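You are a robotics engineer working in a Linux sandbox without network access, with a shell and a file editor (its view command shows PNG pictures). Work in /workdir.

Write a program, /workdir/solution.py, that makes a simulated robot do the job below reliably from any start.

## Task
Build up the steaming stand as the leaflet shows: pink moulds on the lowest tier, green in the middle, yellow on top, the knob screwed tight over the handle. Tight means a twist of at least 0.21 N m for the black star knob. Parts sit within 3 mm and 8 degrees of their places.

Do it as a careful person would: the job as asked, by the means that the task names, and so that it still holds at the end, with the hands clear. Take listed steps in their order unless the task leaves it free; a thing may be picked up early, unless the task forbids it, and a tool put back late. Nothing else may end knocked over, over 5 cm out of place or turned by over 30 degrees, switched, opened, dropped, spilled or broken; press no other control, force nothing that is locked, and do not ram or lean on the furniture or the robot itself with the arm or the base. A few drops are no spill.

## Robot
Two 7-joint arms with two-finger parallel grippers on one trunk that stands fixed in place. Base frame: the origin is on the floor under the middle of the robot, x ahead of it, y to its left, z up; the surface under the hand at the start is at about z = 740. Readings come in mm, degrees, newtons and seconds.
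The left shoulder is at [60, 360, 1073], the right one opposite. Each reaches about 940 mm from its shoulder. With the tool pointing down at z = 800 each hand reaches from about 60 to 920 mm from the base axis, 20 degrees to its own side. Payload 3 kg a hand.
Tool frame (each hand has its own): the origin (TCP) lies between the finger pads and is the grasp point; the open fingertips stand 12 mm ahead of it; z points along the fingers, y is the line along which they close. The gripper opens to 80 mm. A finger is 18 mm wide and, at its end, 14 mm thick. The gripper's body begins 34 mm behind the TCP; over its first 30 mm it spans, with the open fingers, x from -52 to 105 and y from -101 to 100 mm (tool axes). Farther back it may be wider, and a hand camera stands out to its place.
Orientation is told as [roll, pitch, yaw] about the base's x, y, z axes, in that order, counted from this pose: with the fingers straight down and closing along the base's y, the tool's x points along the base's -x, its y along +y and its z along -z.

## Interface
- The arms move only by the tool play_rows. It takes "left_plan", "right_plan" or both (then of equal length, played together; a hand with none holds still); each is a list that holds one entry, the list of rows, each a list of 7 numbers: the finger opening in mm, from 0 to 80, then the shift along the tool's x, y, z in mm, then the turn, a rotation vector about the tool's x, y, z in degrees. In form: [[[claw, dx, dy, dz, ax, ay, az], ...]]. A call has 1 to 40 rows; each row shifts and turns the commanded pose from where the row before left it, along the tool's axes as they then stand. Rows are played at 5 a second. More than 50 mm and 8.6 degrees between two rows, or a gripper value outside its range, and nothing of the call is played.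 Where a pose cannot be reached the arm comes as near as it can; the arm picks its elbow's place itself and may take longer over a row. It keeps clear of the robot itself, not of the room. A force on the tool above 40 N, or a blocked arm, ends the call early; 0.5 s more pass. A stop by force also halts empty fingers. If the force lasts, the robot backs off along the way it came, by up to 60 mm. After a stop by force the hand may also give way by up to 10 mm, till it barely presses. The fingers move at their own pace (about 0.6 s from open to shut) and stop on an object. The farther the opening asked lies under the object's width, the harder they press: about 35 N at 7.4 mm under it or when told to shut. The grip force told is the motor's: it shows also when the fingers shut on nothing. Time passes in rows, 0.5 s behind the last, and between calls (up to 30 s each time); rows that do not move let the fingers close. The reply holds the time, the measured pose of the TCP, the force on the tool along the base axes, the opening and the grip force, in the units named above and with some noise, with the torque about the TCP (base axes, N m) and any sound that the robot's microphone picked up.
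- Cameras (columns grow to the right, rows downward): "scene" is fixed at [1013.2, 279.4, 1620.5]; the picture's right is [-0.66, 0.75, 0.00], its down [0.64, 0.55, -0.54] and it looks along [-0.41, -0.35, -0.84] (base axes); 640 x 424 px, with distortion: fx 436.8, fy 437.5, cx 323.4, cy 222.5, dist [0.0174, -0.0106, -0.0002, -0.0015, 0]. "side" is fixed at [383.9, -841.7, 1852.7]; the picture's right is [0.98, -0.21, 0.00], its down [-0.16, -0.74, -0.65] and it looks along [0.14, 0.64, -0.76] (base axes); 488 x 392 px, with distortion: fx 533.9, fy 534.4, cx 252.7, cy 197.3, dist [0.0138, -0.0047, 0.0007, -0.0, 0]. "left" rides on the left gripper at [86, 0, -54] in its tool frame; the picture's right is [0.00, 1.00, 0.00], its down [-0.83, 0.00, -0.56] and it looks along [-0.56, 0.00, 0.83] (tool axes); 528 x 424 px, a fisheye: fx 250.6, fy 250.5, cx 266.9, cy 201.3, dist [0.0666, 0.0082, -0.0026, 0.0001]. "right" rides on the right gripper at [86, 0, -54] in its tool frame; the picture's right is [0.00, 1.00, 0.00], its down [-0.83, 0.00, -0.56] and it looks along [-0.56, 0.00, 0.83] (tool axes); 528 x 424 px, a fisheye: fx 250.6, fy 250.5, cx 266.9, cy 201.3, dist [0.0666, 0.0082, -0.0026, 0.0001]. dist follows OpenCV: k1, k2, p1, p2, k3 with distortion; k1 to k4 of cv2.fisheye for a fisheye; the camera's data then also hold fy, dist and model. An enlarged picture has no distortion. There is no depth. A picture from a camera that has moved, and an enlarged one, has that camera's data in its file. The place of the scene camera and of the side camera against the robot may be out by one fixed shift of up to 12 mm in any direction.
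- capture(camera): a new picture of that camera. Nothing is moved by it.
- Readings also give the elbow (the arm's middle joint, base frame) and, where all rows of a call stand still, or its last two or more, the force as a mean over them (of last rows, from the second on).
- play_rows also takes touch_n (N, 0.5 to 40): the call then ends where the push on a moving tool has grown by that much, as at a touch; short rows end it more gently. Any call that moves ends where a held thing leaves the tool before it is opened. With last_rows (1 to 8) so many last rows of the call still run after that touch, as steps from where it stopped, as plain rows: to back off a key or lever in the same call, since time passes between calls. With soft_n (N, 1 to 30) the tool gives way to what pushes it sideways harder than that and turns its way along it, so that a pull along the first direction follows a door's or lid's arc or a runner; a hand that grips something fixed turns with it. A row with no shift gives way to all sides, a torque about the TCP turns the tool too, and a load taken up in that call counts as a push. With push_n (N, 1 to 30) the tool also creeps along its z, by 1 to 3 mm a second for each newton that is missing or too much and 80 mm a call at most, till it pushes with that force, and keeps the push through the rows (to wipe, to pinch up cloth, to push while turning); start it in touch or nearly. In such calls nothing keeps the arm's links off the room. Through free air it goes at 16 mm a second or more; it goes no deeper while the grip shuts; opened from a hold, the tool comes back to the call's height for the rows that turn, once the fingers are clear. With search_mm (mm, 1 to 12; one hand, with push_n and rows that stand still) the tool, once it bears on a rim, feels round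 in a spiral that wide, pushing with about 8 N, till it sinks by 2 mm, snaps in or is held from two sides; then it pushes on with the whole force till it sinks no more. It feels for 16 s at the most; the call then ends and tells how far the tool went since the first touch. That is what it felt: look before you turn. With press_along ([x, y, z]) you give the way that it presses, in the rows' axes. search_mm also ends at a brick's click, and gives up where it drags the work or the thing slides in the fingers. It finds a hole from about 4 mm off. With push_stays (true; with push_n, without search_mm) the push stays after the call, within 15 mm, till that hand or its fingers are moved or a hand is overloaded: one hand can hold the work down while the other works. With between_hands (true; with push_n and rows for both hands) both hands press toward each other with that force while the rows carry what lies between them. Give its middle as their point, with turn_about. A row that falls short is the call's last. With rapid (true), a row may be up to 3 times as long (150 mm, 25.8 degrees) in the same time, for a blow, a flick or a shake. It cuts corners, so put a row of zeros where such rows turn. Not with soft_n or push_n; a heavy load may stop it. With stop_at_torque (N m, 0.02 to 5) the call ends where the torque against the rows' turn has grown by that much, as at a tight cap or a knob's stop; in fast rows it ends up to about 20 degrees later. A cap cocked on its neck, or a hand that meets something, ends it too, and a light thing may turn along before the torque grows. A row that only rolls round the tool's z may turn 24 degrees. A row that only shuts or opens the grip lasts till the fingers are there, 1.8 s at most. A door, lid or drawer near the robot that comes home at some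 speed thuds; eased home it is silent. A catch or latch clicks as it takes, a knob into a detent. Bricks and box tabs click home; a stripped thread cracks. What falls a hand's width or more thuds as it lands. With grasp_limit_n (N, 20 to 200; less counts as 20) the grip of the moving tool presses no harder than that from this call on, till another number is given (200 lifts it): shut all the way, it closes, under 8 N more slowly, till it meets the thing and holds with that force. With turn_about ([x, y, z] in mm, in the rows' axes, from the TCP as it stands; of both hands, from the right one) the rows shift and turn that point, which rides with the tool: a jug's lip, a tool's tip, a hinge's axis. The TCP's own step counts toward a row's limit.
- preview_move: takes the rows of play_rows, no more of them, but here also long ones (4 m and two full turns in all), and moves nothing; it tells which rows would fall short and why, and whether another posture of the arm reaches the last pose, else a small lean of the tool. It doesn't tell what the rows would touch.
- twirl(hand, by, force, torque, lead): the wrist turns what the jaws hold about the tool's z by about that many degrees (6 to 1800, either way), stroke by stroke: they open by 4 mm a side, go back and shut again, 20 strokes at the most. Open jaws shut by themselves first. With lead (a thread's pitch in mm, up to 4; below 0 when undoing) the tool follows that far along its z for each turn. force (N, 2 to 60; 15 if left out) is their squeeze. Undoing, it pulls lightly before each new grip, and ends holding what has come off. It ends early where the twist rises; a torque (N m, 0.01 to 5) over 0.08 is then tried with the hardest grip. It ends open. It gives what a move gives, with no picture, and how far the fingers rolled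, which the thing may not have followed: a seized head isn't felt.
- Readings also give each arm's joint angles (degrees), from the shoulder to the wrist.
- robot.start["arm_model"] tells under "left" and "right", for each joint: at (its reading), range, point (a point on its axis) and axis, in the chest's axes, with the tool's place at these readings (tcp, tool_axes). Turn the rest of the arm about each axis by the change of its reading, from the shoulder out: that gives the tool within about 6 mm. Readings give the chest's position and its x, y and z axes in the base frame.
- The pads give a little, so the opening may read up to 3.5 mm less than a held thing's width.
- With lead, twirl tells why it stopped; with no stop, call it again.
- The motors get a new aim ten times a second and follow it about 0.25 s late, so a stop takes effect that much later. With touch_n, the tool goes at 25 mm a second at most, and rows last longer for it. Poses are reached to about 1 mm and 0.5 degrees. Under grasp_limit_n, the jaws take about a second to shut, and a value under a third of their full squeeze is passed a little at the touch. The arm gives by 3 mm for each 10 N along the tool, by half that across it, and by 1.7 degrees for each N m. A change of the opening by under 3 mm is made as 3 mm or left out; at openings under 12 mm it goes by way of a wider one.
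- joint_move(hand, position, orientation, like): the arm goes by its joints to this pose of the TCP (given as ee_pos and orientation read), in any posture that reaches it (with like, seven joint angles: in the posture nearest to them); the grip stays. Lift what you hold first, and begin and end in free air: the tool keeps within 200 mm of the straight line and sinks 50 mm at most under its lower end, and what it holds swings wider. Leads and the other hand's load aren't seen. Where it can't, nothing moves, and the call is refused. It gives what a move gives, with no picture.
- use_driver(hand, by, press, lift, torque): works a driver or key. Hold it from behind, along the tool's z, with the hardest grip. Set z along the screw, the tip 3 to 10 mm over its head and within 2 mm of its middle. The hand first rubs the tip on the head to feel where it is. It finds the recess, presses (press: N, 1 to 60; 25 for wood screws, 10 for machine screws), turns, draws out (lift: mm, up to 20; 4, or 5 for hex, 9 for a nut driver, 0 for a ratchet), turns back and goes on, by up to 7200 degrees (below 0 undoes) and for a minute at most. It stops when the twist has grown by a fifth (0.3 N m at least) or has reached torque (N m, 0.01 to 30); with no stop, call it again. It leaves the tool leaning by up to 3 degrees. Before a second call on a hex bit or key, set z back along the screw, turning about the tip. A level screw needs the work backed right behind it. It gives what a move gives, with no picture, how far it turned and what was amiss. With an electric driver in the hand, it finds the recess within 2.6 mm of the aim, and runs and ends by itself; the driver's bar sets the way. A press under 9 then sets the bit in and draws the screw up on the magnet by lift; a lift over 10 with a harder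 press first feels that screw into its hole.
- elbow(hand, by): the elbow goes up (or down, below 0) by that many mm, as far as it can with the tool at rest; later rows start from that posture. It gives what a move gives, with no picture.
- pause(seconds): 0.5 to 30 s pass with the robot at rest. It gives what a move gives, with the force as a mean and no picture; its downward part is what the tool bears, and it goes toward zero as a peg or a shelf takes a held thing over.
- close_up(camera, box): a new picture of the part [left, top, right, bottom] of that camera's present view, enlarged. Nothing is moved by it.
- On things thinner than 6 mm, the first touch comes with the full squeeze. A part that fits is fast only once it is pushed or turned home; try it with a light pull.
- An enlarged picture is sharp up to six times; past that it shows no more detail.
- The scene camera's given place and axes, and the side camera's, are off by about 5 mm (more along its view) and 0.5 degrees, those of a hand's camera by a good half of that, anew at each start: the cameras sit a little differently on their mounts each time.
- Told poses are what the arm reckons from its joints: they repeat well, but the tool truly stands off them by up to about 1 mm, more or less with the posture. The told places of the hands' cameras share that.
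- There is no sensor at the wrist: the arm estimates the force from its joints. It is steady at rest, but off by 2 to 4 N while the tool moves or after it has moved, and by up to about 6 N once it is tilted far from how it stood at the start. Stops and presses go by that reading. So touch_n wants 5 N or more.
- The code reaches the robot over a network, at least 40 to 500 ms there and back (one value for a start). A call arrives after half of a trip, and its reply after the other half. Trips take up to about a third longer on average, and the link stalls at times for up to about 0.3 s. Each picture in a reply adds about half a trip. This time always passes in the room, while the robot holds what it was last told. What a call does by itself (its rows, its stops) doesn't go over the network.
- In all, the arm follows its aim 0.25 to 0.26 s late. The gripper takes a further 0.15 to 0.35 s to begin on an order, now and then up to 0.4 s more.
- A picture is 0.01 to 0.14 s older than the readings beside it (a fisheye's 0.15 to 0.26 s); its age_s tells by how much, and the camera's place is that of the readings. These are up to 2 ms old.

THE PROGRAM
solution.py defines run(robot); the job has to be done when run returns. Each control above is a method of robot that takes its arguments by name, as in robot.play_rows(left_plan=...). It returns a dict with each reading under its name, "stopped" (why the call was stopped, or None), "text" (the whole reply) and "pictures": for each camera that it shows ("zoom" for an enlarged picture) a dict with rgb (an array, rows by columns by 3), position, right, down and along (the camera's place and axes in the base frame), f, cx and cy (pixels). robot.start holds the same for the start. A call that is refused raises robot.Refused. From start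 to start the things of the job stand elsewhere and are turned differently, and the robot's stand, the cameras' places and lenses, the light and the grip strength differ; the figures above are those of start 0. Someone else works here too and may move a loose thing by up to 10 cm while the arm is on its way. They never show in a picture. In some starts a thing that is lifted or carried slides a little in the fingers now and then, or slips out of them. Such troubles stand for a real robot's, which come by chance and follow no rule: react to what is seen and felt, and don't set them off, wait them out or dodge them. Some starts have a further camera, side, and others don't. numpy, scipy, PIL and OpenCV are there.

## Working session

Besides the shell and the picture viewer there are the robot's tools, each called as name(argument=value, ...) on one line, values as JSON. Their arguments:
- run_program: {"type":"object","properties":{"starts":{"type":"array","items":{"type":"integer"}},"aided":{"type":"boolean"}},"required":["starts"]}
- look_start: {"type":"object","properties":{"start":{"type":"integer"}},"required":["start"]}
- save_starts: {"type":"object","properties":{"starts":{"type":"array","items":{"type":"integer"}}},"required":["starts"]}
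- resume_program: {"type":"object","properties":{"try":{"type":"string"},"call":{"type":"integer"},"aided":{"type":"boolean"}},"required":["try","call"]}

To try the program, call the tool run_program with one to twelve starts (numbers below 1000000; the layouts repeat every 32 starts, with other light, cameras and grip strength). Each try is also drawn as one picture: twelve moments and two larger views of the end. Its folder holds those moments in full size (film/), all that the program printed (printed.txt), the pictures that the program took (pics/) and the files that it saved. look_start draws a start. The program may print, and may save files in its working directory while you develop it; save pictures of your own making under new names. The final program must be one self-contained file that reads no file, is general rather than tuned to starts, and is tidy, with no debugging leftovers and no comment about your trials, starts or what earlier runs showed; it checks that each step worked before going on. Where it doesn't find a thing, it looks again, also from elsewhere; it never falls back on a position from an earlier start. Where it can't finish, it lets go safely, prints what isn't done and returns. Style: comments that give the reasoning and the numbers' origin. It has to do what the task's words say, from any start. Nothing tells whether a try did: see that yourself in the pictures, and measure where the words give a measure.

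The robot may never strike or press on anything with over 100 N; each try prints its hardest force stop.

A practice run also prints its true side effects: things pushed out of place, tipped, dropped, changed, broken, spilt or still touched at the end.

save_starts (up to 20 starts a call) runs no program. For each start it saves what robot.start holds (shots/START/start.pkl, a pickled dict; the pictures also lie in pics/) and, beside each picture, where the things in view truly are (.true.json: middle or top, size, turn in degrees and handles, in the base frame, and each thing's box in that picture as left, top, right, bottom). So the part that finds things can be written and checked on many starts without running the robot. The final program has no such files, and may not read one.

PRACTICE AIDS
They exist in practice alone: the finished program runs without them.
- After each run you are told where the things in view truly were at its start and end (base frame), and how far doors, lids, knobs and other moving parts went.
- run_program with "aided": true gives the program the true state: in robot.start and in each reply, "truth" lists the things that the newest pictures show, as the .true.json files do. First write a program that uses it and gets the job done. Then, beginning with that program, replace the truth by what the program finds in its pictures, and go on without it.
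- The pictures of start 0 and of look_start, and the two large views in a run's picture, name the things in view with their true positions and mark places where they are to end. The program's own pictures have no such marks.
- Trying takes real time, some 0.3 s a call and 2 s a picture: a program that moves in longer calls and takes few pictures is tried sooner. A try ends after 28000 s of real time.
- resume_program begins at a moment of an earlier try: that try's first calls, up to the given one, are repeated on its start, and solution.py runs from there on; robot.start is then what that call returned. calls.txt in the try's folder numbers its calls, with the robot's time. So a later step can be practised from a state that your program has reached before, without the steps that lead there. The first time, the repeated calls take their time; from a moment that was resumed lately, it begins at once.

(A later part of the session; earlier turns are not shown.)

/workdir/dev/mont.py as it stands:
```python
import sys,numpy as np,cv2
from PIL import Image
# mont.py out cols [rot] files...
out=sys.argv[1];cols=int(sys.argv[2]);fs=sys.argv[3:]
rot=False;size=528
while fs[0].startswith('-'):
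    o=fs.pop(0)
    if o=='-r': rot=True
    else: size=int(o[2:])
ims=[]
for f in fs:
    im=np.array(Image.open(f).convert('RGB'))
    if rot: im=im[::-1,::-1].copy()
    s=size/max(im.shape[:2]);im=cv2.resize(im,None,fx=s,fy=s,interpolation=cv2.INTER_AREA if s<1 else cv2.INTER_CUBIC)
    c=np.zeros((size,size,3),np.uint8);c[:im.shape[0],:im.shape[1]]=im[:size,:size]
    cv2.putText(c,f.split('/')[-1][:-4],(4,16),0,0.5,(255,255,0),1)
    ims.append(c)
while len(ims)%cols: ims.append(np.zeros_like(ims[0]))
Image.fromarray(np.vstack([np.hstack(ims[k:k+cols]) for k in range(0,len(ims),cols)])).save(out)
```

```bash
cd /workdir; cat dev/src/40_job.py; cat dev/tails/debug.py dev/tails/t1.py
```

```text
# ---------------------------------------------------------------------------------------------
# The job.
# ---------------------------------------------------------------------------------------------
@dataclass
class Grasp:
    """How a kind of part is taken."""
    width: float    # between the pads
    opening: float  # of the fingers while they come and go
    floor: float    # height on the part that the fingertips stay above
    tilts: dict     # the tilts to choose from, each with what it costs against the best
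    twists: tuple   # turns of the part against the hand
    period: float   # turn after which the part may be taken the same way again
    seat_period: float  # and after which it fits its place again


GRASPS = {
    # Leaning away from the post gives the hand room there, and the arm a longer reach.
    "mould": Grasp(2 * MOULD_R, 64, MOULD_FOOT + 2.5, {35: 0, 25: 1, 45: 2, 12: 3, 0: 3, 53: 4}, (0,), 10, 10),
    # At about 50 degrees the post rises between the palm and the camera, so that a tier can be
    # carried all the way down it.
    "tier": Grasp(2 * HUB_R, 40, HUB_H - 22, {50: 0, 53: 0.5}, range(0, 90, 10), 90, 90),
    "handle": Grasp(2 * HANDLE_R, 44, 2.5, {35: 0, 25: 1, 12: 2, 0: 2, 45: 3}, (0, -12, 12), 180, 90),
    # The wrist can only screw about the tool's z, so the knob goes on with the hand upright.
    "knob": Grasp(1.85 * KNOB_R, 46, 8.0, {0: 0, 20: 1, 35: 1, 48: 2}, (22.5,), 45, 15),
}
HOVER = 55.0  # above a grip: the fingertips then clear everything on the table


def grips(kind):
    """The ways to hold such a part: the part in tool axes, and the cost of each way."""
    grasp, ways = GRASPS[kind], []
    for tilt, cost in grasp.tilts.items():
        axes = tool_axes(np.array([0, 0, 0, 0, tilt]))
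        # The part's axis runs through the pads' middle, 3 mm ahead of the TCP; their lowest
        # corner lies 9 mm from there along both x and z.
        height = grasp.floor + 9 * (abs(axes[2, 0]) + abs(axes[2, 2]))
        ways += [(Thing(kind, np.array([0, 0, 3]) - axes[2] * height, axes.T @ turn(z=twist)), cost + abs(twist) * 0.05 * (kind == "handle"))
                 for twist in grasp.twists]
    return ways


class Job:
    def __init__(self, robot):
        self.robot = robot
        self.hands = [Hand(robot, "right"), Hand(robot, "left")]
        self.stand = []  # the post with its foot, its fixed tier, then each part as it is put on
        self.loose = []  # the parts that lie on the table
        self.span = None  # of the parts on the table: least y, greatest y, greatest x

    # ----- What is known of the table -----

    def needed(self):
        """How many of each part are still off the stand."""
        counts = {("tier", ""): 3, **{("mould", colour): 4 for colour in COLOURS}, ("handle", ""): 1, ("knob", ""): 1}
        return {key: n - sum((t.kind, t.colour) == key for t in self.stand) for key, n in counts.items()}

    def missing(self):
        counts = {key: n - sum((t.kind, t.colour) == key for t in self.loose) for key, n in self.needed().items()}
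        return {key: n for key, n in counts.items() if n > 0}

    def others(self, *but):
        return [thing for thing in self.stand + self.loose if thing not in but]

    def obstacles(self, *but):
        rows = [thing.cylinders() for thing in self.others(*but)]
        if self.span is None:  # until the table is surveyed, anything low may be anywhere
            return np.vstack(rows + [[600, 0, 2000, TABLE, TABLE + 70]])
        # Other people's things stand around the parts' patch; a cylinder this wide acts as a wall.
        right, left, far, wide = *self.span, 1e4
        return np.vstack(rows + [[600, right - 110 - wide, wide, TABLE, TABLE + 40],
                                 [600, left + 110 + wide, wide, TABLE, TABLE + 70],
                                 [far + 90 + wide, 0, wide, TABLE, TABLE + 120]])

    def top(self):
        """The highest tier so far, with the moulds in it."""
        first = max(k for k, thing in enumerate(self.stand) if thing.kind == "tier")
        return [thing for thing in self.stand[first:] if thing.kind in ("tier", "mould")]

    def follow(self, before, after):
        """Moves the whole stand as one of its parts was seen to have moved."""
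        spin = turn(z=wrap(after.yaw - before.yaw))
        for thing, moved in zip(self.stand, shifted(self.stand, before.at, (after.at - before.at) * (1, 1, 0), spin)):
            thing.at, thing.axes = moved.at, moved.axes

    # ----- Looking -----

    def use(self, hand):
        """Clears the way for this hand by sending the other to rest."""
        for other in self.hands:
            if other is not hand and np.linalg.norm(other.pose[:3] - other.rest[:3]) > 20:
                self.park(other)

    def park(self, hand):
        if hand.go(hand.rest[None], np.zeros(1), self.obstacles()) is None:
            raise Blocked(f"the {hand.side} arm finds no way to its resting place")

    def face(self, hand, point, distance=330, yaw=None, tilt=25):
        self.use(hand)
        return hand.face(np.array(point, float), distance, self.obstacles(), hand.pose[3] if yaw is None else yaw, tilt)

    def views(self, near=None):
        """Pictures of the table from above, one place after another; with near, the nearest first."""
        places = [(820, -170), (480, -190), (480, 170), (820, 170), (650, 300), (400, 0), (650, -350), (860, 0),
                  (650, 0), (330, -300), (330, 300), (820, -380), (820, 330)]
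        if near is not None:
            places = sorted([tuple(near[:2])] + places, key=lambda place: np.linalg.norm(place - near[:2]))
        for x, y in places:
            for hand in sorted(self.hands, key=lambda hand: -hand.sign * y):
                if self.face(hand, (x, y, TABLE), yaw=180 - hand.sign * np.interp(x, (500, 750), (30, 190))):
                    yield hand.look()
                    break

    def survey(self, near=None):
        """Looks about until every part that is off the stand is known."""
        for view in self.views(near):
            for (kind, colour), count in self.missing().items():
                self.loose += spot(view, kind, colour, count, self.others())
            if not self.missing():
                break
        rows = np.vstack([thing.at for thing in self.others()])
        span = rows[:, 1].min(), rows[:, 1].max(), rows[:, 0].max()
        self.span = span if self.span is None else (min(span[0], self.span[0]), *np.maximum(span, self.span)[1:])

    def see_stand(self, view, reach=0, held=()):
        """Fits the top tier near where it was last seen and moves the stand there; False if it is not there."""
        top = self.top()
        guess = sweep(view, top, reach, range(-44, 45, 4) if reach > 20 else (-4, 0, 4)) if reach else top
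        found = fit(view, guess, (4, 4, 0, 0, 0, 4), self.others(*top) + list(held))
        if found.sight < 0.15 or found.match < SURE["tier"]:
            return False
        self.follow(top[0], found.thing)
        return True

    def search_stand(self, view):
        """Looks for the stand anywhere in the picture."""
        if not self.stand:
            self.stand = [Thing("post", np.array([0, 0, TABLE])), Thing("tier", np.array([0, 0, TABLE + LOWEST_TIER]))]
        before = self.stand[0].moved()
        for middle in patches(view, None, (TABLE + self.top()[0].at[2]) / 2, 60, 0.4, [], 4):
            self.follow(self.stand[0], before.moved(middle))
            if self.see_stand(view, 45):
                return True
        self.follow(self.stand[0], before)
        return False

    def find_stand(self):
        if not any(self.search_stand(view) for view in self.views(self.stand[0].at)):
            raise Unfinished("the stand cannot be found")

    def calibrate(self, hand):
        """Finds how the hand's camera truly sits, by viewing the lowest tier from all sides."""
        for _ in range(3):
            sightings = []
            for yaw, tilt, distance in ((10, 0, 270), (100, 25, 330), (200, 0, 270), (200, 45, 250)):
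                tier = self.stand[1]
                if not self.face(hand, tier.at, distance, 180 - hand.sign * yaw, tilt):
                    continue
                view = hand.look(circle(95, tier.at[2], 12, tier.at))
                found = fit(view, sweep(view, [tier], 16, (-4, 0, 4)), (3, 3, 8, 1, 1, 3), self.stand[:1])
                if found.match < SURE["tier"]:
                    self.find_stand()
                    break
                sightings.append((view, found))
            if len(sightings) >= 3:
                mount, bias, discord = solve_mount(sightings, TABLE + LOWEST_TIER)
                if discord < 1.0:  # more means that the stand was moved between the views
                    hand.mount, hand.bias = mount, bias
                    hand.pose[2] -= bias
                    return
        raise Unfinished(f"the {hand.side} camera cannot be calibrated")

    # ----- Choosing -----

    def best_marks(self, hand, ways, place, period, obstacles):
        """For each way to hold a part, the mark of the best pose that has it at that place."""
        sets = [hand.poses_for(held, place, period) for held, _ in ways]
        marks = hand.rate(np.vstack(sets), GRASPS[place.kind].opening, obstacles)
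        return np.array([m.max(initial=-np.inf) for m in np.split(marks, np.cumsum([len(s) for s in sets])[:-1])])

    def options(self, things, seats):
        """The marks for taking each thing to each seat, by [thing, seat, hand, way to hold it]."""
        kind = things[0].kind
        grasp, ways = GRASPS[kind], grips(kind)
        takes = np.array([[self.best_marks(hand, ways, thing, grasp.period, self.obstacles(thing))
                           for hand in self.hands] for thing in things])
        puts = np.array([[self.best_marks(hand, ways, seat, grasp.seat_period, self.obstacles())
                          for hand in self.hands] for seat in seats])
        costs = np.array([cost for _, cost in ways])
        if kind == "knob":
            puts[..., costs > 0] = -np.inf
        takes, puts = takes[:, None], puts[None]
        return np.minimum(takes, puts) + 0.2 * (takes + puts) - costs, takes[:, 0]

    def choose(self, things, seats):
        """The next thing, seat, hand and grip, such that the other things can still reach the other seats."""
        marks, takes = self.options(things, seats)
        best = marks.max((2, 3)).clip(-100)
        pairs = [pair for pair in zip(*linear_sum_assignment(-best)) if best[pair] > -100]
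        if not pairs:
            return None
        # The hardest pair goes first, while the tier is still empty around its seat.
        pair = min(pairs, key=lambda pair: best[pair])
        hand, way = np.unravel_index(marks[pair].argmax(), marks[pair].shape)
        return things[pair[0]], seats[pair[1]], self.hands[hand], grips(things[0].kind)[way][0]

    # ----- Taking and putting down -----

    def approach(self, hand, held, place, period, obstacles, height, but=()):
        """Travels to that height above the best pose that has the held part at that place."""
        poses = hand.poses_for(held, place, period)
        marks = hand.rate(poses, GRASPS[place.kind].opening, self.obstacles(*but)) - 0.01 * np.abs(poses[:, 3] - hand.pose[3])
        if hand.go(raised(poses, height), marks, obstacles, height) is None:
            raise Blocked(f"the {hand.side} arm finds no way with the {place.name}")

    def pick(self, hand, thing, held):
        grasp = GRASPS[thing.kind]
        self.use(hand)
        hand.claw = 80.0
        self.approach(hand, held, thing, grasp.period, self.obstacles(), HOVER, [thing])
        reach = np.abs(OUTLINES[thing.kind][:, :2]).max() + 14
        view = hand.look(np.vstack([circle(reach, z, 12, thing.at) for z in (thing.at[2], thing.at[2] + 26)]))
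        found = find_near(view, thing, 12, self.others(thing))
        if not found:
            self.loose.remove(thing)
            raise Blocked(f"the {thing.name} is no longer where it was seen")
        thing.at, thing.axes = found.at, found.axes
        pose = hand.nearest(hand.poses_for(held, thing, grasp.period))
        hand.claw = grasp.opening
        hand.move(raised(pose, HOVER - 15))
        if hand.move(pose, touch_n=TOUCH):
            raise Blocked(f"the fingers met something on their way down to the {thing.name}")
        hand.grip(0)
        if not -4.5 < hand.width - grasp.width < 3:  # the pads give by up to 3.5 mm
            raise Blocked(f"the fingers shut to {hand.width:.0f} mm, not on the {thing.name}")
        hand.hold(thing)
        hand.held.at[1] = 0  # the fingers have centred it
        self.loose.remove(thing)

    def see_held(self, hand, view=None):
        """Measures how the part sits in the fingers, in which it may have slid or swung."""
        part = hand.carried()
        view = view or hand.look(part.points(OUTLINES[part.kind][:, :3]))
        for spread in ((3, 0.7, 3, 1, 4, 3), (10, 0.7, 12, 1, 25, 6)):
            found = fit(view, [part], spread, (), hand.pose[3])
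            if found.match > SURE[part.kind] + 0.1:
                hand.hold(found.thing)
                return
        raise Blocked(f"the {part.name} does not sit in the fingers as it should")

    def release(self, hand):
        """Opens the fingers and lifts them clear; returns the part as it was let go."""
        part = hand.carried()
        hand.held = None
        hand.grip(GRASPS[part.kind].opening)
        hand.move(raised(hand.pose, HOVER))
        return part

    def seat_mould(self, hand, ring):
        def seat():
            return Thing("mould", self.top()[0].points([*ring, RING_H - MOULD_FOOT]), colour=hand.held.colour)

        self.approach(hand, hand.held, seat(), 10, self.obstacles(), 45)
        tier = self.top()[0]
        view = hand.look(np.vstack([circle(90, tier.at[2], 12, tier.at), hand.carried().points(circle(40, MOULD_H, 12))]))
        self.see_held(hand, view)
        if not self.see_stand(view, held=[hand.carried()]):
            raise Blocked("the stand is no longer where it was seen")
        # Let go just above the ring: a press on one ring could tip the stand.
        pose = hand.nearest(hand.poses_for(hand.held, seat(), 10))
        hand.move(raised(pose, 25))
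        place = seat()
        if hand.move(raised(pose, 0.6), touch_n=TOUCH) and hand.pose[2] > pose[2] + 2.5:
            raise Blocked(f"the {place.name} met something on its way into the ring")
        self.release(hand)
        view = hand.look(circle(95, tier.at[2] + 10, 12, tier.at))
        self.see_stand(view, held=[place])
        found = fit(view, [place], (4, 4, 4, 5, 5, 0), self.others())
        log("seated", found.match, found.thing.at - self.top()[0].points([*ring, RING_H - MOULD_FOOT]), found.thing.lean)
        self.stand.append(place.moved(np.r_[found.thing.at[:2], place.at[2]]))

    def see_post(self, hand):
        post = self.stand[0]
        view = hand.look(np.vstack([circle(12, post.at[2] + z, 8, post.at) for z in (POST_TOP, STUD_TOP)]))
        found = fit(view, [post], (4, 4, 0, 0, 0, 2), self.others(post))
        if found.match < SURE["post"]:
            raise Blocked("the post is no longer where it was seen")
        self.follow(post, found.thing)

    def line_up(self, hand, height):
        """Brings the held part's hole over the stud; returns the pose that has it on the post at that height."""
        kind, post = hand.held.kind, self.stand[0]
        period, above = GRASPS[kind].seat_period, STUD_TOP + 12 - height

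        def seat():
            return Thing(kind, post.at + (0, 0, height), post.axes)

        # First the hand stands aside, so that its camera sees the stud through a ring or past the part.
        poses = hand.poses_for(hand.held, seat(), period)
        marks = hand.rate(poses, GRASPS[kind].opening, self.obstacles()) - 0.01 * np.abs(poses[:, 3] - hand.pose[3])
        aside = raised(poses, above)
        for pose in aside:
            eye = pose[:3] + tool_axes(pose) @ hand.eye
            windows = hand.carried(pose).points(WINDOWS[kind])
            ray = windows[np.linalg.norm(windows - eye, axis=1).argmin()] - eye
            pose[:2] += post.at[:2] - (eye + ray * (post.at[2] + STUD_TOP - eye[2]) / ray[2])[:2]
        if hand.go(aside, marks, self.obstacles()) is None:
            raise Blocked(f"the {hand.side} arm finds no way to the post with the {kind}")
        self.see_held(hand)
        self.see_post(hand)
        pose = hand.nearest(hand.poses_for(hand.held, seat(), period))
        hand.move(raised(pose, above))
        hand.move(raised(pose, above - 8))
        return pose


WINDOWS = {"tier": np.c_[RINGS, np.zeros(4)], "knob": circle(70, 0, 72),
           "handle": [(x, y, 0) for x in (-40, 40) for y in (-27, 27)]}
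TOUCH = 7.0  # the force reading wanders by up to 4 N on the move


class Unfinished(Exception):
    """The job cannot go on."""


def log(*a):
    print(*a)


import time as _time, pickle as _pickle
from PIL import Image as _Image
np.set_printoptions(suppress=True,precision=2,linewidth=170)
_LOG=open('log.txt','w');_N=[0];_FITS=[]
def log(*a):
    print(*[round(float(x),2) if isinstance(x,(float,np.floating)) else x for x in a],file=_LOG,flush=True)
_fit=fit
def fit(view,things,spread,others=(),bearing=0.0):
    f=_fit(view,things,spread,others,bearing);_N[0]+=1;n=_N[0]
    log(f'fit {n}',view.hand.side,things[0].name,len(things),'m',float(f.match),'s',float(f.sight),'at',f.thing.at,'yaw',float(f.thing.yaw),'lean',float(f.thing.lean),'d',f.thing.at-things[0].at)
    if SAVE and (view.picture.get('model')!='fisheye' or len(things)>1):
        im=(255*(view.rgb/255.)**0.75).astype(np.uint8).copy()
        for u,w in view.project(view.outline(f.things,others)[0]):
            if abs(u)<3000 and abs(w)<3000: cv2.circle(im,(int(u*8),int(w*8)),8,(255,0,0),-1,cv2.LINE_AA,3)
        cv2.putText(im,f'{n} {things[0].name} {f.match:.2f} {f.sight:.2f}',(4,34),0,0.6,(0,255,255),1,cv2.LINE_AA)
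        _Image.fromarray(im).save(f'fit{n:03d}.jpg',quality=88)
        h=view.hand
        _pickle.dump((view.picture,view.tool,h.side,h.mount,h.bias,h.brown,[(t.kind,t.at,t.axes,t.colour) for t in things],spread,[(t.kind,t.at,t.axes,t.colour) for t in others],bearing),open(f'fit{n:03d}.pkl','wb'))
    return f
SAVE=True
_play=Hand.play
def _p(self,rows,**o):
    r=_play(self,rows,**o);log('  play',self.side,len(rows),o or '','->',self.pose,'w',float(self.width),'F',self.force,r or '');return r
Hand.play=_p
def begin(robot):
    J=Job(robot)
    ok=any(J.search_stand(View(h.lens,h)) for h in J.hands)
    log('stand',ok,J.stand[0].at)
    for h in J.hands[::-1]:
        J.calibrate(h);log('mount',h.side,h.mount,h.bias)
    J.survey()
    log('missing',J.missing(),J.span)
    for t in J.loose: log(t.name,t.at,t.yaw)
    return J
def run(robot):
    J=begin(robot)
    rings=list(RINGS)
    for k in range(4):
        things=[t for t in J.loose if t.colour=='pink']
        seats=[Thing('mould',J.top()[0].points([*r,RING_H-MOULD_FOOT])) for r in rings]
        t,s,h,g=J.choose(things,seats);r=rings.pop(seats.index(s))
        J.pick(h,t,g);J.seat_mould(h,r)
    things=[t for t in J.loose if t.kind=='tier'];post=J.stand[0]
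    t,s,h,g=J.choose(things,[Thing('tier',post.at+(0,0,LOWEST_TIER+HUB_H),post.axes)])
    J.pick(h,t,g)
    pose=J.line_up(h,LOWEST_TIER+HUB_H);log('goal',pose)
    h.move(pose,touch_n=TOUCH)
    h.look()
```

```bash
cd /workdir; ls runs/012_start1 runs/012_start1/film; tail -45 runs/012_start1/log.txt | cut -c1-220; cat runs/012_start1/calls.txt | tail -30 | cut -c1-160
```

```text
runs/012_start1:
calls.txt
film
film.png
fit002.jpg
fit002.pkl
fit004.jpg
fit004.pkl
fit005.jpg
fit005.pkl
fit006.jpg
fit006.pkl
fit007.jpg
fit007.pkl
fit008.jpg
fit008.pkl
fit009.jpg
fit009.pkl
fit010.jpg
fit010.pkl
fit011.jpg
fit011.pkl
fit026.jpg
fit026.pkl
fit027.jpg
fit027.pkl
fit028.jpg
fit028.pkl
fit029.jpg
fit029.pkl
fit036.jpg
fit036.pkl
fit037.jpg
fit037.pkl
fit038.jpg
fit038.pkl
fit039.jpg
fit039.pkl
fit040.jpg
fit040.pkl
fit045.jpg
fit045.pkl
fit046.jpg
fit046.pkl
fit047.jpg
fit047.pkl
fit052.jpg
fit052.pkl
fit053.jpg
fit053.pkl
fit054.jpg
fit054.pkl
fit055.jpg
fit055.pkl
fit059.jpg
fit059.pkl
fit060.jpg
fit060.pkl
fit061.jpg
fit061.pkl
fit062.jpg
fit062.pkl
fit066.jpg
fit066.pkl
fit067.jpg
fit067.pkl
fit068.jpg
fit068.pkl
fit069.jpg
fit069.pkl
fit073.jpg
fit073.pkl
fit074.jpg
fit074.pkl
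fit075.jpg
fit075.pkl
fit076.jpg
fit076.pkl
fit080.jpg
fit080.pkl
fit081.jpg
fit081.pkl
fit082.jpg
fit082.pkl
fit083.jpg
fit083.pkl
fit086.jpg
fit086.pkl
fit102.jpg
fit102.pkl
fit103.jpg
fit103.pkl
fit104.jpg
fit104.pkl
fit105.jpg
fit105.pkl
fit106.jpg
fit106.pkl
fit107.jpg
fit107.pkl
fit108.jpg
fit108.pkl
fit109.jpg
fit109.pkl
log.txt
pics
printed.txt
solution.py

runs/012_start1/film:
00_0s.png
01_14s.png
02_31s.png
03_53s.png
04_63s.png
05_78s.png
06_89s.png
07_100s.png
08_115s.png
09_147s.png
10_164s.png
11_182s.png
fit 101 left tier 1 m 0.21 s 0.97 at [970.1  446.33 740.  ] yaw 2.23 lean 0.0 d [-0.32 -1.18 -0.  ]
missing {('tier', ''): 1} (np.float64(-407.23401167418876), np.float64(124.69766755407964), np.float64(856.6874416198716))
tier [852.44   2.2  740.  ] -0.25
pink mould [724.89 124.7  740.  ] 0.0
pink mould [ 856.69 -399.19  740.  ] 0.0
green mould [ 709.49 -274.52  740.  ] 0.0
green mould [732.71  15.88 740.  ] -0.0
green mould [651.2  102.29 740.  ] 0.0
green mould [ 616.09 -407.23  740.  ] -0.0
yellow mould [ 558.62 -282.38  740.  ] -0.0
yellow mould [ 752.02 -404.83  740.  ] -0.0
yellow mould [556.54 -10.77 740.  ] -0.0
pink mould [ 471.48 -122.62  740.  ] -0.0
pink mould [ 372.91 -251.79  740.  ] -0.0
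yellow mould [632.97  -6.57 740.  ] -0.0
handle [448.94   3.96 740.  ] 107.58
knob [ 456.46 -233.39  740.  ] 29.44
  play left 7  -> [724.   124.   820.24  30.06  12.1 ] w 80.0 F [-0.5  1.2  0.8] 
fit 102 left pink mould 1 m 0.98 s 1.0 at [723.21 124.18 740.  ] yaw -0.0 lean 0.0 d [-0.43 -0.52  0.  ]
  play left 2  -> [722.7  124.6  805.04  29.96  12.2 ] w 64.0 F [-1.1 -0.2  1.3] 
  play left 2 {'touch_n': 7.0} -> [722.6  123.1  764.94  29.64  12.  ] w 64.0 F [ 0.3 -1.2  2.7] 
  play left 1  -> [722.7  123.2  765.04  29.74  12.  ] w 52.6 F [ 0.5 -1.3  2.7] 
  play left 1  -> [722.7  123.2  765.04  29.74  12.  ] w 52.6 F [ 0.5 -1.2  2.8] 
  play left 17  -> [ 544.5  -113.4   832.94    9.72   11.6 ] w 52.6 F [0.4 0.2 0.3] 
fit 103 left pink mould 1 m 0.58 s 0.95 at [ 543.17 -114.19  804.74] yaw -19.98 lean 1.11 d [-2.06 -0.96 -3.15]
fit 104 left tier 1 m 0.9 s 0.66 at [ 578.18 -160.35  768.  ] yaw -6.89 lean 0.0 d [-1.75 -2.64  0.  ]
  play left 2  -> [ 544.   -115.2   815.04    9.76   12.6 ] w 52.6 F [-0.7  1.5 -0.7] 
  play left 2 {'touch_n': 7.0} -> [ 543.9  -115.8   792.44    9.84   12.9 ] w 52.6 F [-2.6 -0.7  2.6] stopped in row 2 (left hand): the force on the tool changed by as much as was asked; the commanded pose now lies on th
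  play left 1  -> [ 544.   -115.8   792.44    9.74   12.9 ] w 63.6 F [-1.9  0.   2.5] 
  play left 1  -> [ 543.9  -115.9   792.44    9.74   12.9 ] w 63.6 F [-2.2  0.   2.6] 
  play left 3  -> [ 543.9  -115.8   847.14    9.84   12.9 ] w 63.6 F [ 0.4 -2.  -0.1] 
fit 105 left tier 1 m 0.94 s 0.59 at [ 578.19 -161.07  768.  ] yaw -7.0 lean 0.0 d [ 0.01 -0.71  0.  ]
fit 106 left pink mould 1 m 0.92 s 1.0 at [ 542.62 -116.36  761.66] yaw 0.01 lean 1.09 d [-0.65 -0.52 -0.34]
seated 0.92 [-0.74  0.13 -0.34] 1.09
  play left 10  -> [ 470.8  -122.3   820.44    9.72   11.9 ] w 79.6 F [-2.6  0.7  2.3] 
fit 107 left pink mould 1 m 0.96 s 1.0 at [ 471.86 -120.83  740.  ] yaw -0.0 lean 0.0 d [-0.87  0.54 -0.  ]
  play left 2  -> [ 471.2  -121.4   805.64   10.28   12.3 ] w 63.6 F [1.2 0.6 0.6] 
  play left 2 {'touch_n': 7.0} -> [ 471.   -120.1   765.04   10.26   11.9 ] w 63.6 F [-0.9 -0.8  1.9] 
  play left 1  -> [ 471.   -120.2   765.14    9.86   11.9 ] w 52.7 F [-1.5 -2.5  1.8] 
  play left 1  -> [ 471.   -120.2   765.14    9.86   11.9 ] w 52.7 F [-1.6 -2.6  1.9] 
  play left 35  -> [ 624.   -126.4   831.64  189.62   12.  ] w 52.6 F [-0.8 -1.5 -0.1] 
fit 108 left pink mould 1 m 0.62 s 0.52 at [ 622.2  -127.48  805.53] yaw 179.81 lean 3.19 d [-1.03 -0.91 -0.98]
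fit 109 left tier 2 m 0.77 s 0.69 at [ 578.35 -161.09  768.  ] yaw -7.17 lean 0.0 d [ 0.16 -0.02 -0.  ]
  play left 2  -> [ 623.2  -125.1   813.04  190.2     9.  ] w 52.6 F [-3.1 -0.2 -0.6] 
  play left 2 {'touch_n': 7.0} -> [ 623.5  -126.2   791.94  189.8     8.6 ] w 52.6 F [-2.  -1.7  1.5] stopped in row 2 (left hand): the force on the tool changed by as much as was asked; the commanded pose now lies on th
83 120.2 s play_rows
84 126.5 s play_rows
85 126.6 s capture
86 132.9 s play_rows
87 138.4 s play_rows
88 138.5 s capture
89 142.3 s play_rows
90 142.5 s close_up
91 144.2 s play_rows
92 146.6 s play_rows
93 148.4 s play_rows
94 149.2 s play_rows
95 153.3 s play_rows
96 153.5 s close_up
97 154.7 s play_rows
98 156.8 s play_rows
99 158.1 s play_rows
100 159.0 s play_rows
101 160.2 s play_rows
102 160.4 s close_up
103 163.8 s play_rows
104 163.9 s close_up
105 165.6 s play_rows
106 168.1 s play_rows
107 169.8 s play_rows
108 170.7 s play_rows
109 178.4 s play_rows
110 178.6 s close_up
111 179.8 s play_rows
112 181.7 s play_rows
```

```bash
cd /workdir; cat runs/012_start1/printed.txt | cut -c1-300 | tail -20; python3 dev/mont.py view/a.png 3 runs/012_start1/fit102.jpg runs/012_start1/fit103.jpg runs/012_start1/fit104.jpg runs/012_start1/fit106.jpg runs/012_start1/fit108.jpg runs/012_start1/fit109.jpg; grep -n "tier" runs/012_start1/log.txt | head -60 | cut -c1-150; cat shots/1/truth.json | head -c 2500
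```

```text
Traceback (most recent call last):
  File "solution.py", line 1146, in run
    J.pick(h,t,g);J.seat_mould(h,r)
                  ~~~~~~~~~~~~^^^^^
  File "solution.py", line 1049, in seat_mould
    raise Blocked(f"the {place.name} met something on its way into the ring")
<run_path>.Blocked: the pink mould met something on its way into the ring
1:fit 1 right tier 1 m 0.88 s 0.84 at [ 665.71 -140.49  768.  ] yaw -1.07 lean 0.0 d [0.46 0.41 0.  ]
5:fit 2 left tier 1 m 0.23 s 0.93 at [ 659.72 -154.27  767.89] yaw 3.15 lean 0.39 d [-0.99  1.22 -0.11]
8:fit 3 right tier 1 m 0.78 s 0.83 at [ 579.94 -157.72  768.  ] yaw -6.8 lean 0.0 d [-0.56  0.33  0.  ]
11:fit 4 left tier 1 m 0.9 s 0.92 at [ 575.89 -160.    770.19] yaw -6.99 lean 0.26 d [-1.55  0.22  2.19]
13:fit 5 left tier 1 m 0.88 s 0.88 at [ 580.16 -160.37  772.46] yaw -6.95 lean 0.35 d [ 0.22 -0.15  4.46]
15:fit 6 left tier 1 m 0.87 s 0.87 at [ 580.62 -162.39  770.27] yaw -7.01 lean 0.33 d [0.68 0.33 2.27]
17:fit 7 left tier 1 m 0.88 s 0.89 at [ 579.32 -161.64  771.9 ] yaw -7.09 lean 0.38 d [-0.62  1.08  3.9 ]
21:fit 8 right tier 1 m 0.87 s 0.89 at [ 577.84 -161.83  769.02] yaw -6.86 lean 0.16 d [-0.85 -0.36  1.02]
23:fit 9 right tier 1 m 0.97 s 0.88 at [ 580.38 -160.34  769.61] yaw -6.88 lean 0.14 d [ 0.44 -0.12  1.61]
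25:fit 10 right tier 1 m 0.84 s 0.81 at [ 578.83 -157.87  768.92] yaw -6.95 lean 0.11 d [ 0.14 -0.16  0.92]
27:fit 11 right tier 1 m 0.97 s 0.88 at [ 579.08 -158.27  769.79] yaw -6.79 lean 0.18 d [-0.86  0.69  1.79]
30:fit 12 right tier 1 m 0.29 s 0.63 at [1023.92  -59.76  740.  ] yaw 45.38 lean 0.0 d [-0.05  4.19  0.  ]
31:fit 13 right tier 1 m 0.27 s 0.81 at [1032.76   54.77  740.  ] yaw 35.96 lean 0.0 d [-0.21 -0.28 -0.  ]
32:fit 14 right tier 1 m 0.9 s 1.0 at [852.44   2.2  740.  ] yaw -0.25 lean 0.0 d [-0.78  0.4   0.  ]
33:fit 15 right tier 1 m 0.27 s 0.78 at [1014.5  -285.72  740.  ] yaw 61.47 lean 0.0 d [ 1.28 -0.02 -0.  ]
49:fit 30 right tier 1 m 0.21 s 0.91 at [ 185.53 -109.82  740.  ] yaw 0.72 lean 0.0 d [-0.68 -0.    0.  ]
50:fit 31 right tier 1 m 0.18 s 0.91 at [195.07  82.34 740.  ] yaw 44.11 lean 0.0 d [-0.38 -0.09 -0.  ]
51:fit 32 right tier 1 m 0.53 s 0.34 at [ 769.52 -249.55  740.  ] yaw 79.3 lean 0.0 d [1.06 2.52 0.  ]
62:fit 41 left tier 1 m 0.36 s 0.84 at [154.43 103.27 740.  ] yaw 0.48 lean 0.0 d [ 0.06  0.45 -0.  ]
63:fit 42 left tier 1 m 0.33 s 0.91 at [153.14 -51.98 740.  ] yaw 0.82 lean 0.0 d [-0.23  0.2  -0.  ]
64:fit 43 left tier 1 m 0.28 s 0.96 at [ 233.67 -122.71  740.  ] yaw 0.93 lean 0.0 d [ 0.05 -1.03  0.  ]
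65:fit 44 left tier 1 m 0.33 s 0.45 at [812.46 490.85 740.  ] yaw 89.74 lean 0.0 d [-0.4   1.53  0.  ]
70:fit 48 left tier 1 m 0.26 s 0.97 at [804.32 513.78 740.  ] yaw 91.04 lean 0.0 d [-0.35  1.08  0.  ]
71:fit 49 left tier 1 m 0.25 s 0.5 at [1060.82  440.62  740.  ] yaw 80.57 lean 0.0 d [ 0.4  -0.08  0.  ]
72:fit 50 left tier 1 m 0.22 s 0.85 at [1016.94 -148.03  740.  ] yaw 22.38 lean 0.0 d [-0.22 -1.23  0.  ]
73:fit 51 left tier 1 m 0.29 s 0.81 at [1011.29  -19.41  740.  ] yaw 13.82 lean 0.0 d [-0.13  0.39 -0.  ]
79:fit 56 left tier 1 m 0.41 s 0.89 at [938.16  11.88 740.  ] yaw 15.41 lean 0.0 d [1.14 0.15 0.  ]
80:fit 57 left tier 1 m 0.29 s 0.74 at [980.55 365.27 740.  ] yaw 14.24 lean 0.0 d [1.03 0.04 0.  ]
81:fit 58 left tier 1 m 0.33 s 0.29 at [805.9  485.43 740.  ] yaw 10.99 lean 0.0 d [ 2.13 -0.05  0.  ]
88:fit 63 right tier 1 m 0.18 s 0.97 at [184.85  26.7  740.  ] yaw 90.63 lean 0.0 d [-2.01  0.17  0.  ]
89:fit 64 right tier 1 m 0.17 s 0.91 at [140.27 281.52 740.  ] yaw 88.94 lean 0.0 d [ 0.66 -1.51 -0.  ]
90:fit 65 right tier 1 m 0.12 s 0.94 at [104.11  88.34 740.  ] yaw -0.21 lean 0.0 d [-0.25  2.31  0.  ]
96:fit 70 right tier 1 m 0.4 s 0.95 at [ 949.33 -305.57  740.  ] yaw 38.67 lean 0.0 d [-1.31  1.87 -0.  ]
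97:fit 71 right tier 1 m 0.26 s 0.95 at [940.6  -76.96 740.  ] yaw 14.39 lean 0.0 d [-1.55  1.73 -0.  ]
98:fit 72 right tier 1 m 0.91 s 0.87 at [853.94   2.34 740.  ] yaw -0.19 lean 0.0 d [ 0.3  -0.97 -0.  ]
104:fit 77 right tier 1 m 0.19 s 0.82 at [1047.32 -138.29  740.  ] yaw 72.33 lean 0.0 d [ 0.41 -0.64  0.  ]
105:fit 78 right tier 1 m 0.18 s 0.88 at [1045.09 -314.28  740.  ] yaw 90.28 lean 0.0 d [ 0.18  0.87 -0.  ]
106:fit 79 right tier 1 m 0.26 s 0.83 at [1034.3    16.13  740.  ] yaw 36.48 lean 0.0 d [ 0.14  0.03 -0.  ]
112:fit 84 right tier 1 m 0.35 s 0.97 at [939.74  -8.81 740.  ] yaw 77.36 lean 0.0 d [-0.75  0.24  0.  ]
113:fit 85 right tier 1 m 0.35 s 0.96 at [948.23  50.9  740.  ] yaw 55.07 lean 0.0 d [-1.01 -1.06 -0.  ]
116:fit 87 right tier 1 m 0.21 s 0.93 at [101.19  14.5  740.  ] yaw 0.08 lean 0.0 d [ 1.13  0.02 -0.  ]
117:fit 88 right tier 1 m 0.22 s 1.0 at [ 180.18 -238.28  740.  ] yaw 0.8 lean 0.0 d [ 1.37  1.49 -0.  ]
118:fit 89 right tier 1 m 0.12 s 0.93 at [  45.15 -239.94  740.  ] yaw 60.46 lean 0.0 d [-0.16 -1.17 -0.  ]
121:fit 90 left tier 1 m 0.24 s 1.0 at [258.43 239.6  740.  ] yaw 4.22 lean 0.0 d [ 2.11 -0.76 -0.  ]
122:fit 91 left tier 1 m 0.2 s 0.95 at [139.96   1.61 740.  ] yaw 44.41 lean 0.0 d [ 1.14  0.49 -0.  ]
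123:fit 92 left tier 1 m 0.31 s 0.93 at [ 47.01 239.97 740.  ] yaw 30.42 lean 0.0 d [-1.06 -0.64  0.  ]
124:fit 93 left tier 1 m 0.22 s 0.94 at [111.69 294.09 740.  ] yaw 42.68 lean 0.0 d [ 0.87 -0.02 -0.  ]
127:fit 94 right tier 1 m 0.18 s 0.9 at [ 648.51 -681.18  740.  ] yaw 40.67 lean 0.0 d [-0.16 -0.03  0.  ]
128:fit 95 right tier 1 m 0.29 s 0.63 at [1050.57 -682.12  740.  ] yaw 48.6 lean 0.0 d [-0.85  2.03 -0.  ]
129:fit 96 right tier 1 m 0.25 s 0.95 at [993.82 -97.61 740.  ] yaw 73.68 lean 0.0 d [-1.36 -2.21 -0.  ]
130:fit 97 right tier 1 m 0.25 s 0.76 at [1018.98 -239.33  740.  ] yaw 46.56 lean 0.0 d [0.56 1.33 0.  ]
133:fit 98 left tier 1 m 0.25 s 0.88 at [1005.92   17.82  740.  ] yaw 87.11 lean 0.0 d [ 0.75 -1.19  0.  ]
134:fit 99 left tier 1 m 0.26 s 1.0 at [787.91 506.07 740.  ] yaw 19.26 lean 0.0 d [ 0.75 -0.68 -0.  ]
135:fit 100 left tier 1 m 0.14 s 0.95 at [1007.21  620.12  740.  ] yaw 78.37 lean 0.0 d [3.05 0.87 0.  ]
136:fit 101 left tier 1 m 0.21 s 0.97 at [970.1  446.33 740.  ] yaw 2.23 lean 0.0 d [-0.32 -1.18 -0.  ]
137:missing {('tier', ''): 1} (np.float64(-407.23401167418876), np.float64(124.69766755407964), np.float64(856.6874416198716))
138:tier [852.44   2.2  740.  ] -0.25
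161:fit 104 left tier 1 m 0.9 s 0.66 at [ 578.18 -160.35  768.  ] yaw -6.89 lean 0.0 d [-1.75 -2.64  0.  ]
167:fit 105 left tier 1 m 0.94 s 0.59 at [ 578.19 -161.07  768.  ] yaw -7.0 lean 0.0 d [ 0.01 -0.71  0.  ]
178:fit 109 left tier 2 m 0.77 s 0.69 at [ 578.35 -161.09  768.  ] yaw -7.17 lean 0.0 d [ 0.16 -0.02 -0.  ]
[{"name": "steaming stand base", "centre": [666.0, -139.0, 837.0], "size": [142.0, 142.0, 195.0], "yaw": -91.0, "tilt": 0, "foot_top_z": [740.0, 935.0], "box": [0, 119, 117, 241]}, {"name": "pink nest mould", "centre": [471.0, -121.0, 753.0], "size": [54.0, 54.0, 26.0], "yaw": -141.0, "tilt": 0, "foot_top_z": [740.0, 766.0], "box": [26, 22, 75, 76]}, {"name": "pink nest mould", "centre": [855.0, -400.0, 753.0], "size": [54.0, 54.0, 26.0], "yaw": -82.0, "tilt": 0, "foot_top_z": [740.0, 766.0], "box": [18, 227, 39, 250]}, {"name": "pink nest mould", "centre": [723.0, 124.0, 753.0], "size": [54.0, 54.0, 26.0], "yaw": 93.0, "tilt": 0, "foot_top_z": [740.0, 766.0], "box": [203, 176, 238, 210]}, {"name": "pink nest mould", "centre": [372.0, -253.0, 753.0], "size": [54.0, 54.0, 26.0], "yaw": 63.0, "tilt": 0, "foot_top_z": [740.0, 766.0], "box": [-16, -10, 13, 32]}, {"name": "steaming tier", "centre": [851.0, 0.0, 763.0], "size": [142.0, 142.0, 46.0], "yaw": -90.0, "tilt": 0, "foot_top_z": [740.0, 786.0], "box": [131, 214, 206, 268]}, {"name": "green nest mould", "centre": [649.0, 101.0, 753.0], "size": [54.0, 54.0, 26.0], "yaw": -91.0, "tilt": 0, "foot_top_z": [740.0, 766.0], "box": [181, 131, 220, 170]}, {"name": "green nest mould", "centre": [615.0, -411.0, 753.0], "size": [54.0, 54.0, 26.0], "yaw": -5.0, "tilt": 0, "foot_top_z": [740.0, 766.0], "box": [-31, 135, -6, 167]}, {"name": "green nest mould", "centre": [708.0, -276.0, 753.0], "size": [54.0, 54.0, 26.0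], "yaw": 51.0, "tilt": 0, "foot_top_z": [740.0, 766.0], "box": [21, 173, 46, 198]}, {"name": "green nest mould", "centre": [731.0, 15.0, 753.0], "size": [54.0, 54.0, 26.0], "yaw": 111.0, "tilt": 0, "foot_top_z": [740.0, 766.0], "box": [142, 180, 175, 213]}, {"name": "steaming tier", "centre": [851.0, -260.0, 763.0], "size": [142.0, 142.0, 46.0], "yaw": -90.0, "tilt": 0, "foot_top_z": [740.0, 786.0], "box": [40, 211, 102, 260]}, {"name": "yellow nest mould", "centre": [544.0, -5.0, 753.0], "size": [54.0, 54.0, 26.0], "yaw": -78.0, "tilt": 0, "foot_top_z": [740.0, 766.0], "box": [99, 62, 144, 109]}, {"name": "yellow nest mould", "centre": [557.0, -285.0, 753.0], "size": [54.0, 54.0, 26.0], "yaw": 63.0, "tilt": 0, "foot_top_z": [740.0, 766.0], "box": [-13, 96, 20, 136]}, {"name": "yellow nest mould", "centre": [748.0, -414.0, 753.0], "size": [54.0, 54.0, 26.0], "yaw": -89.0, "tilt": 0, "foot_top_z": [740.0, 766.0], "box": [-5, 191, 16, 215]}, {"name": "yellow nest mould", "centre": [632.0, -5.0, 753.0], "si
```

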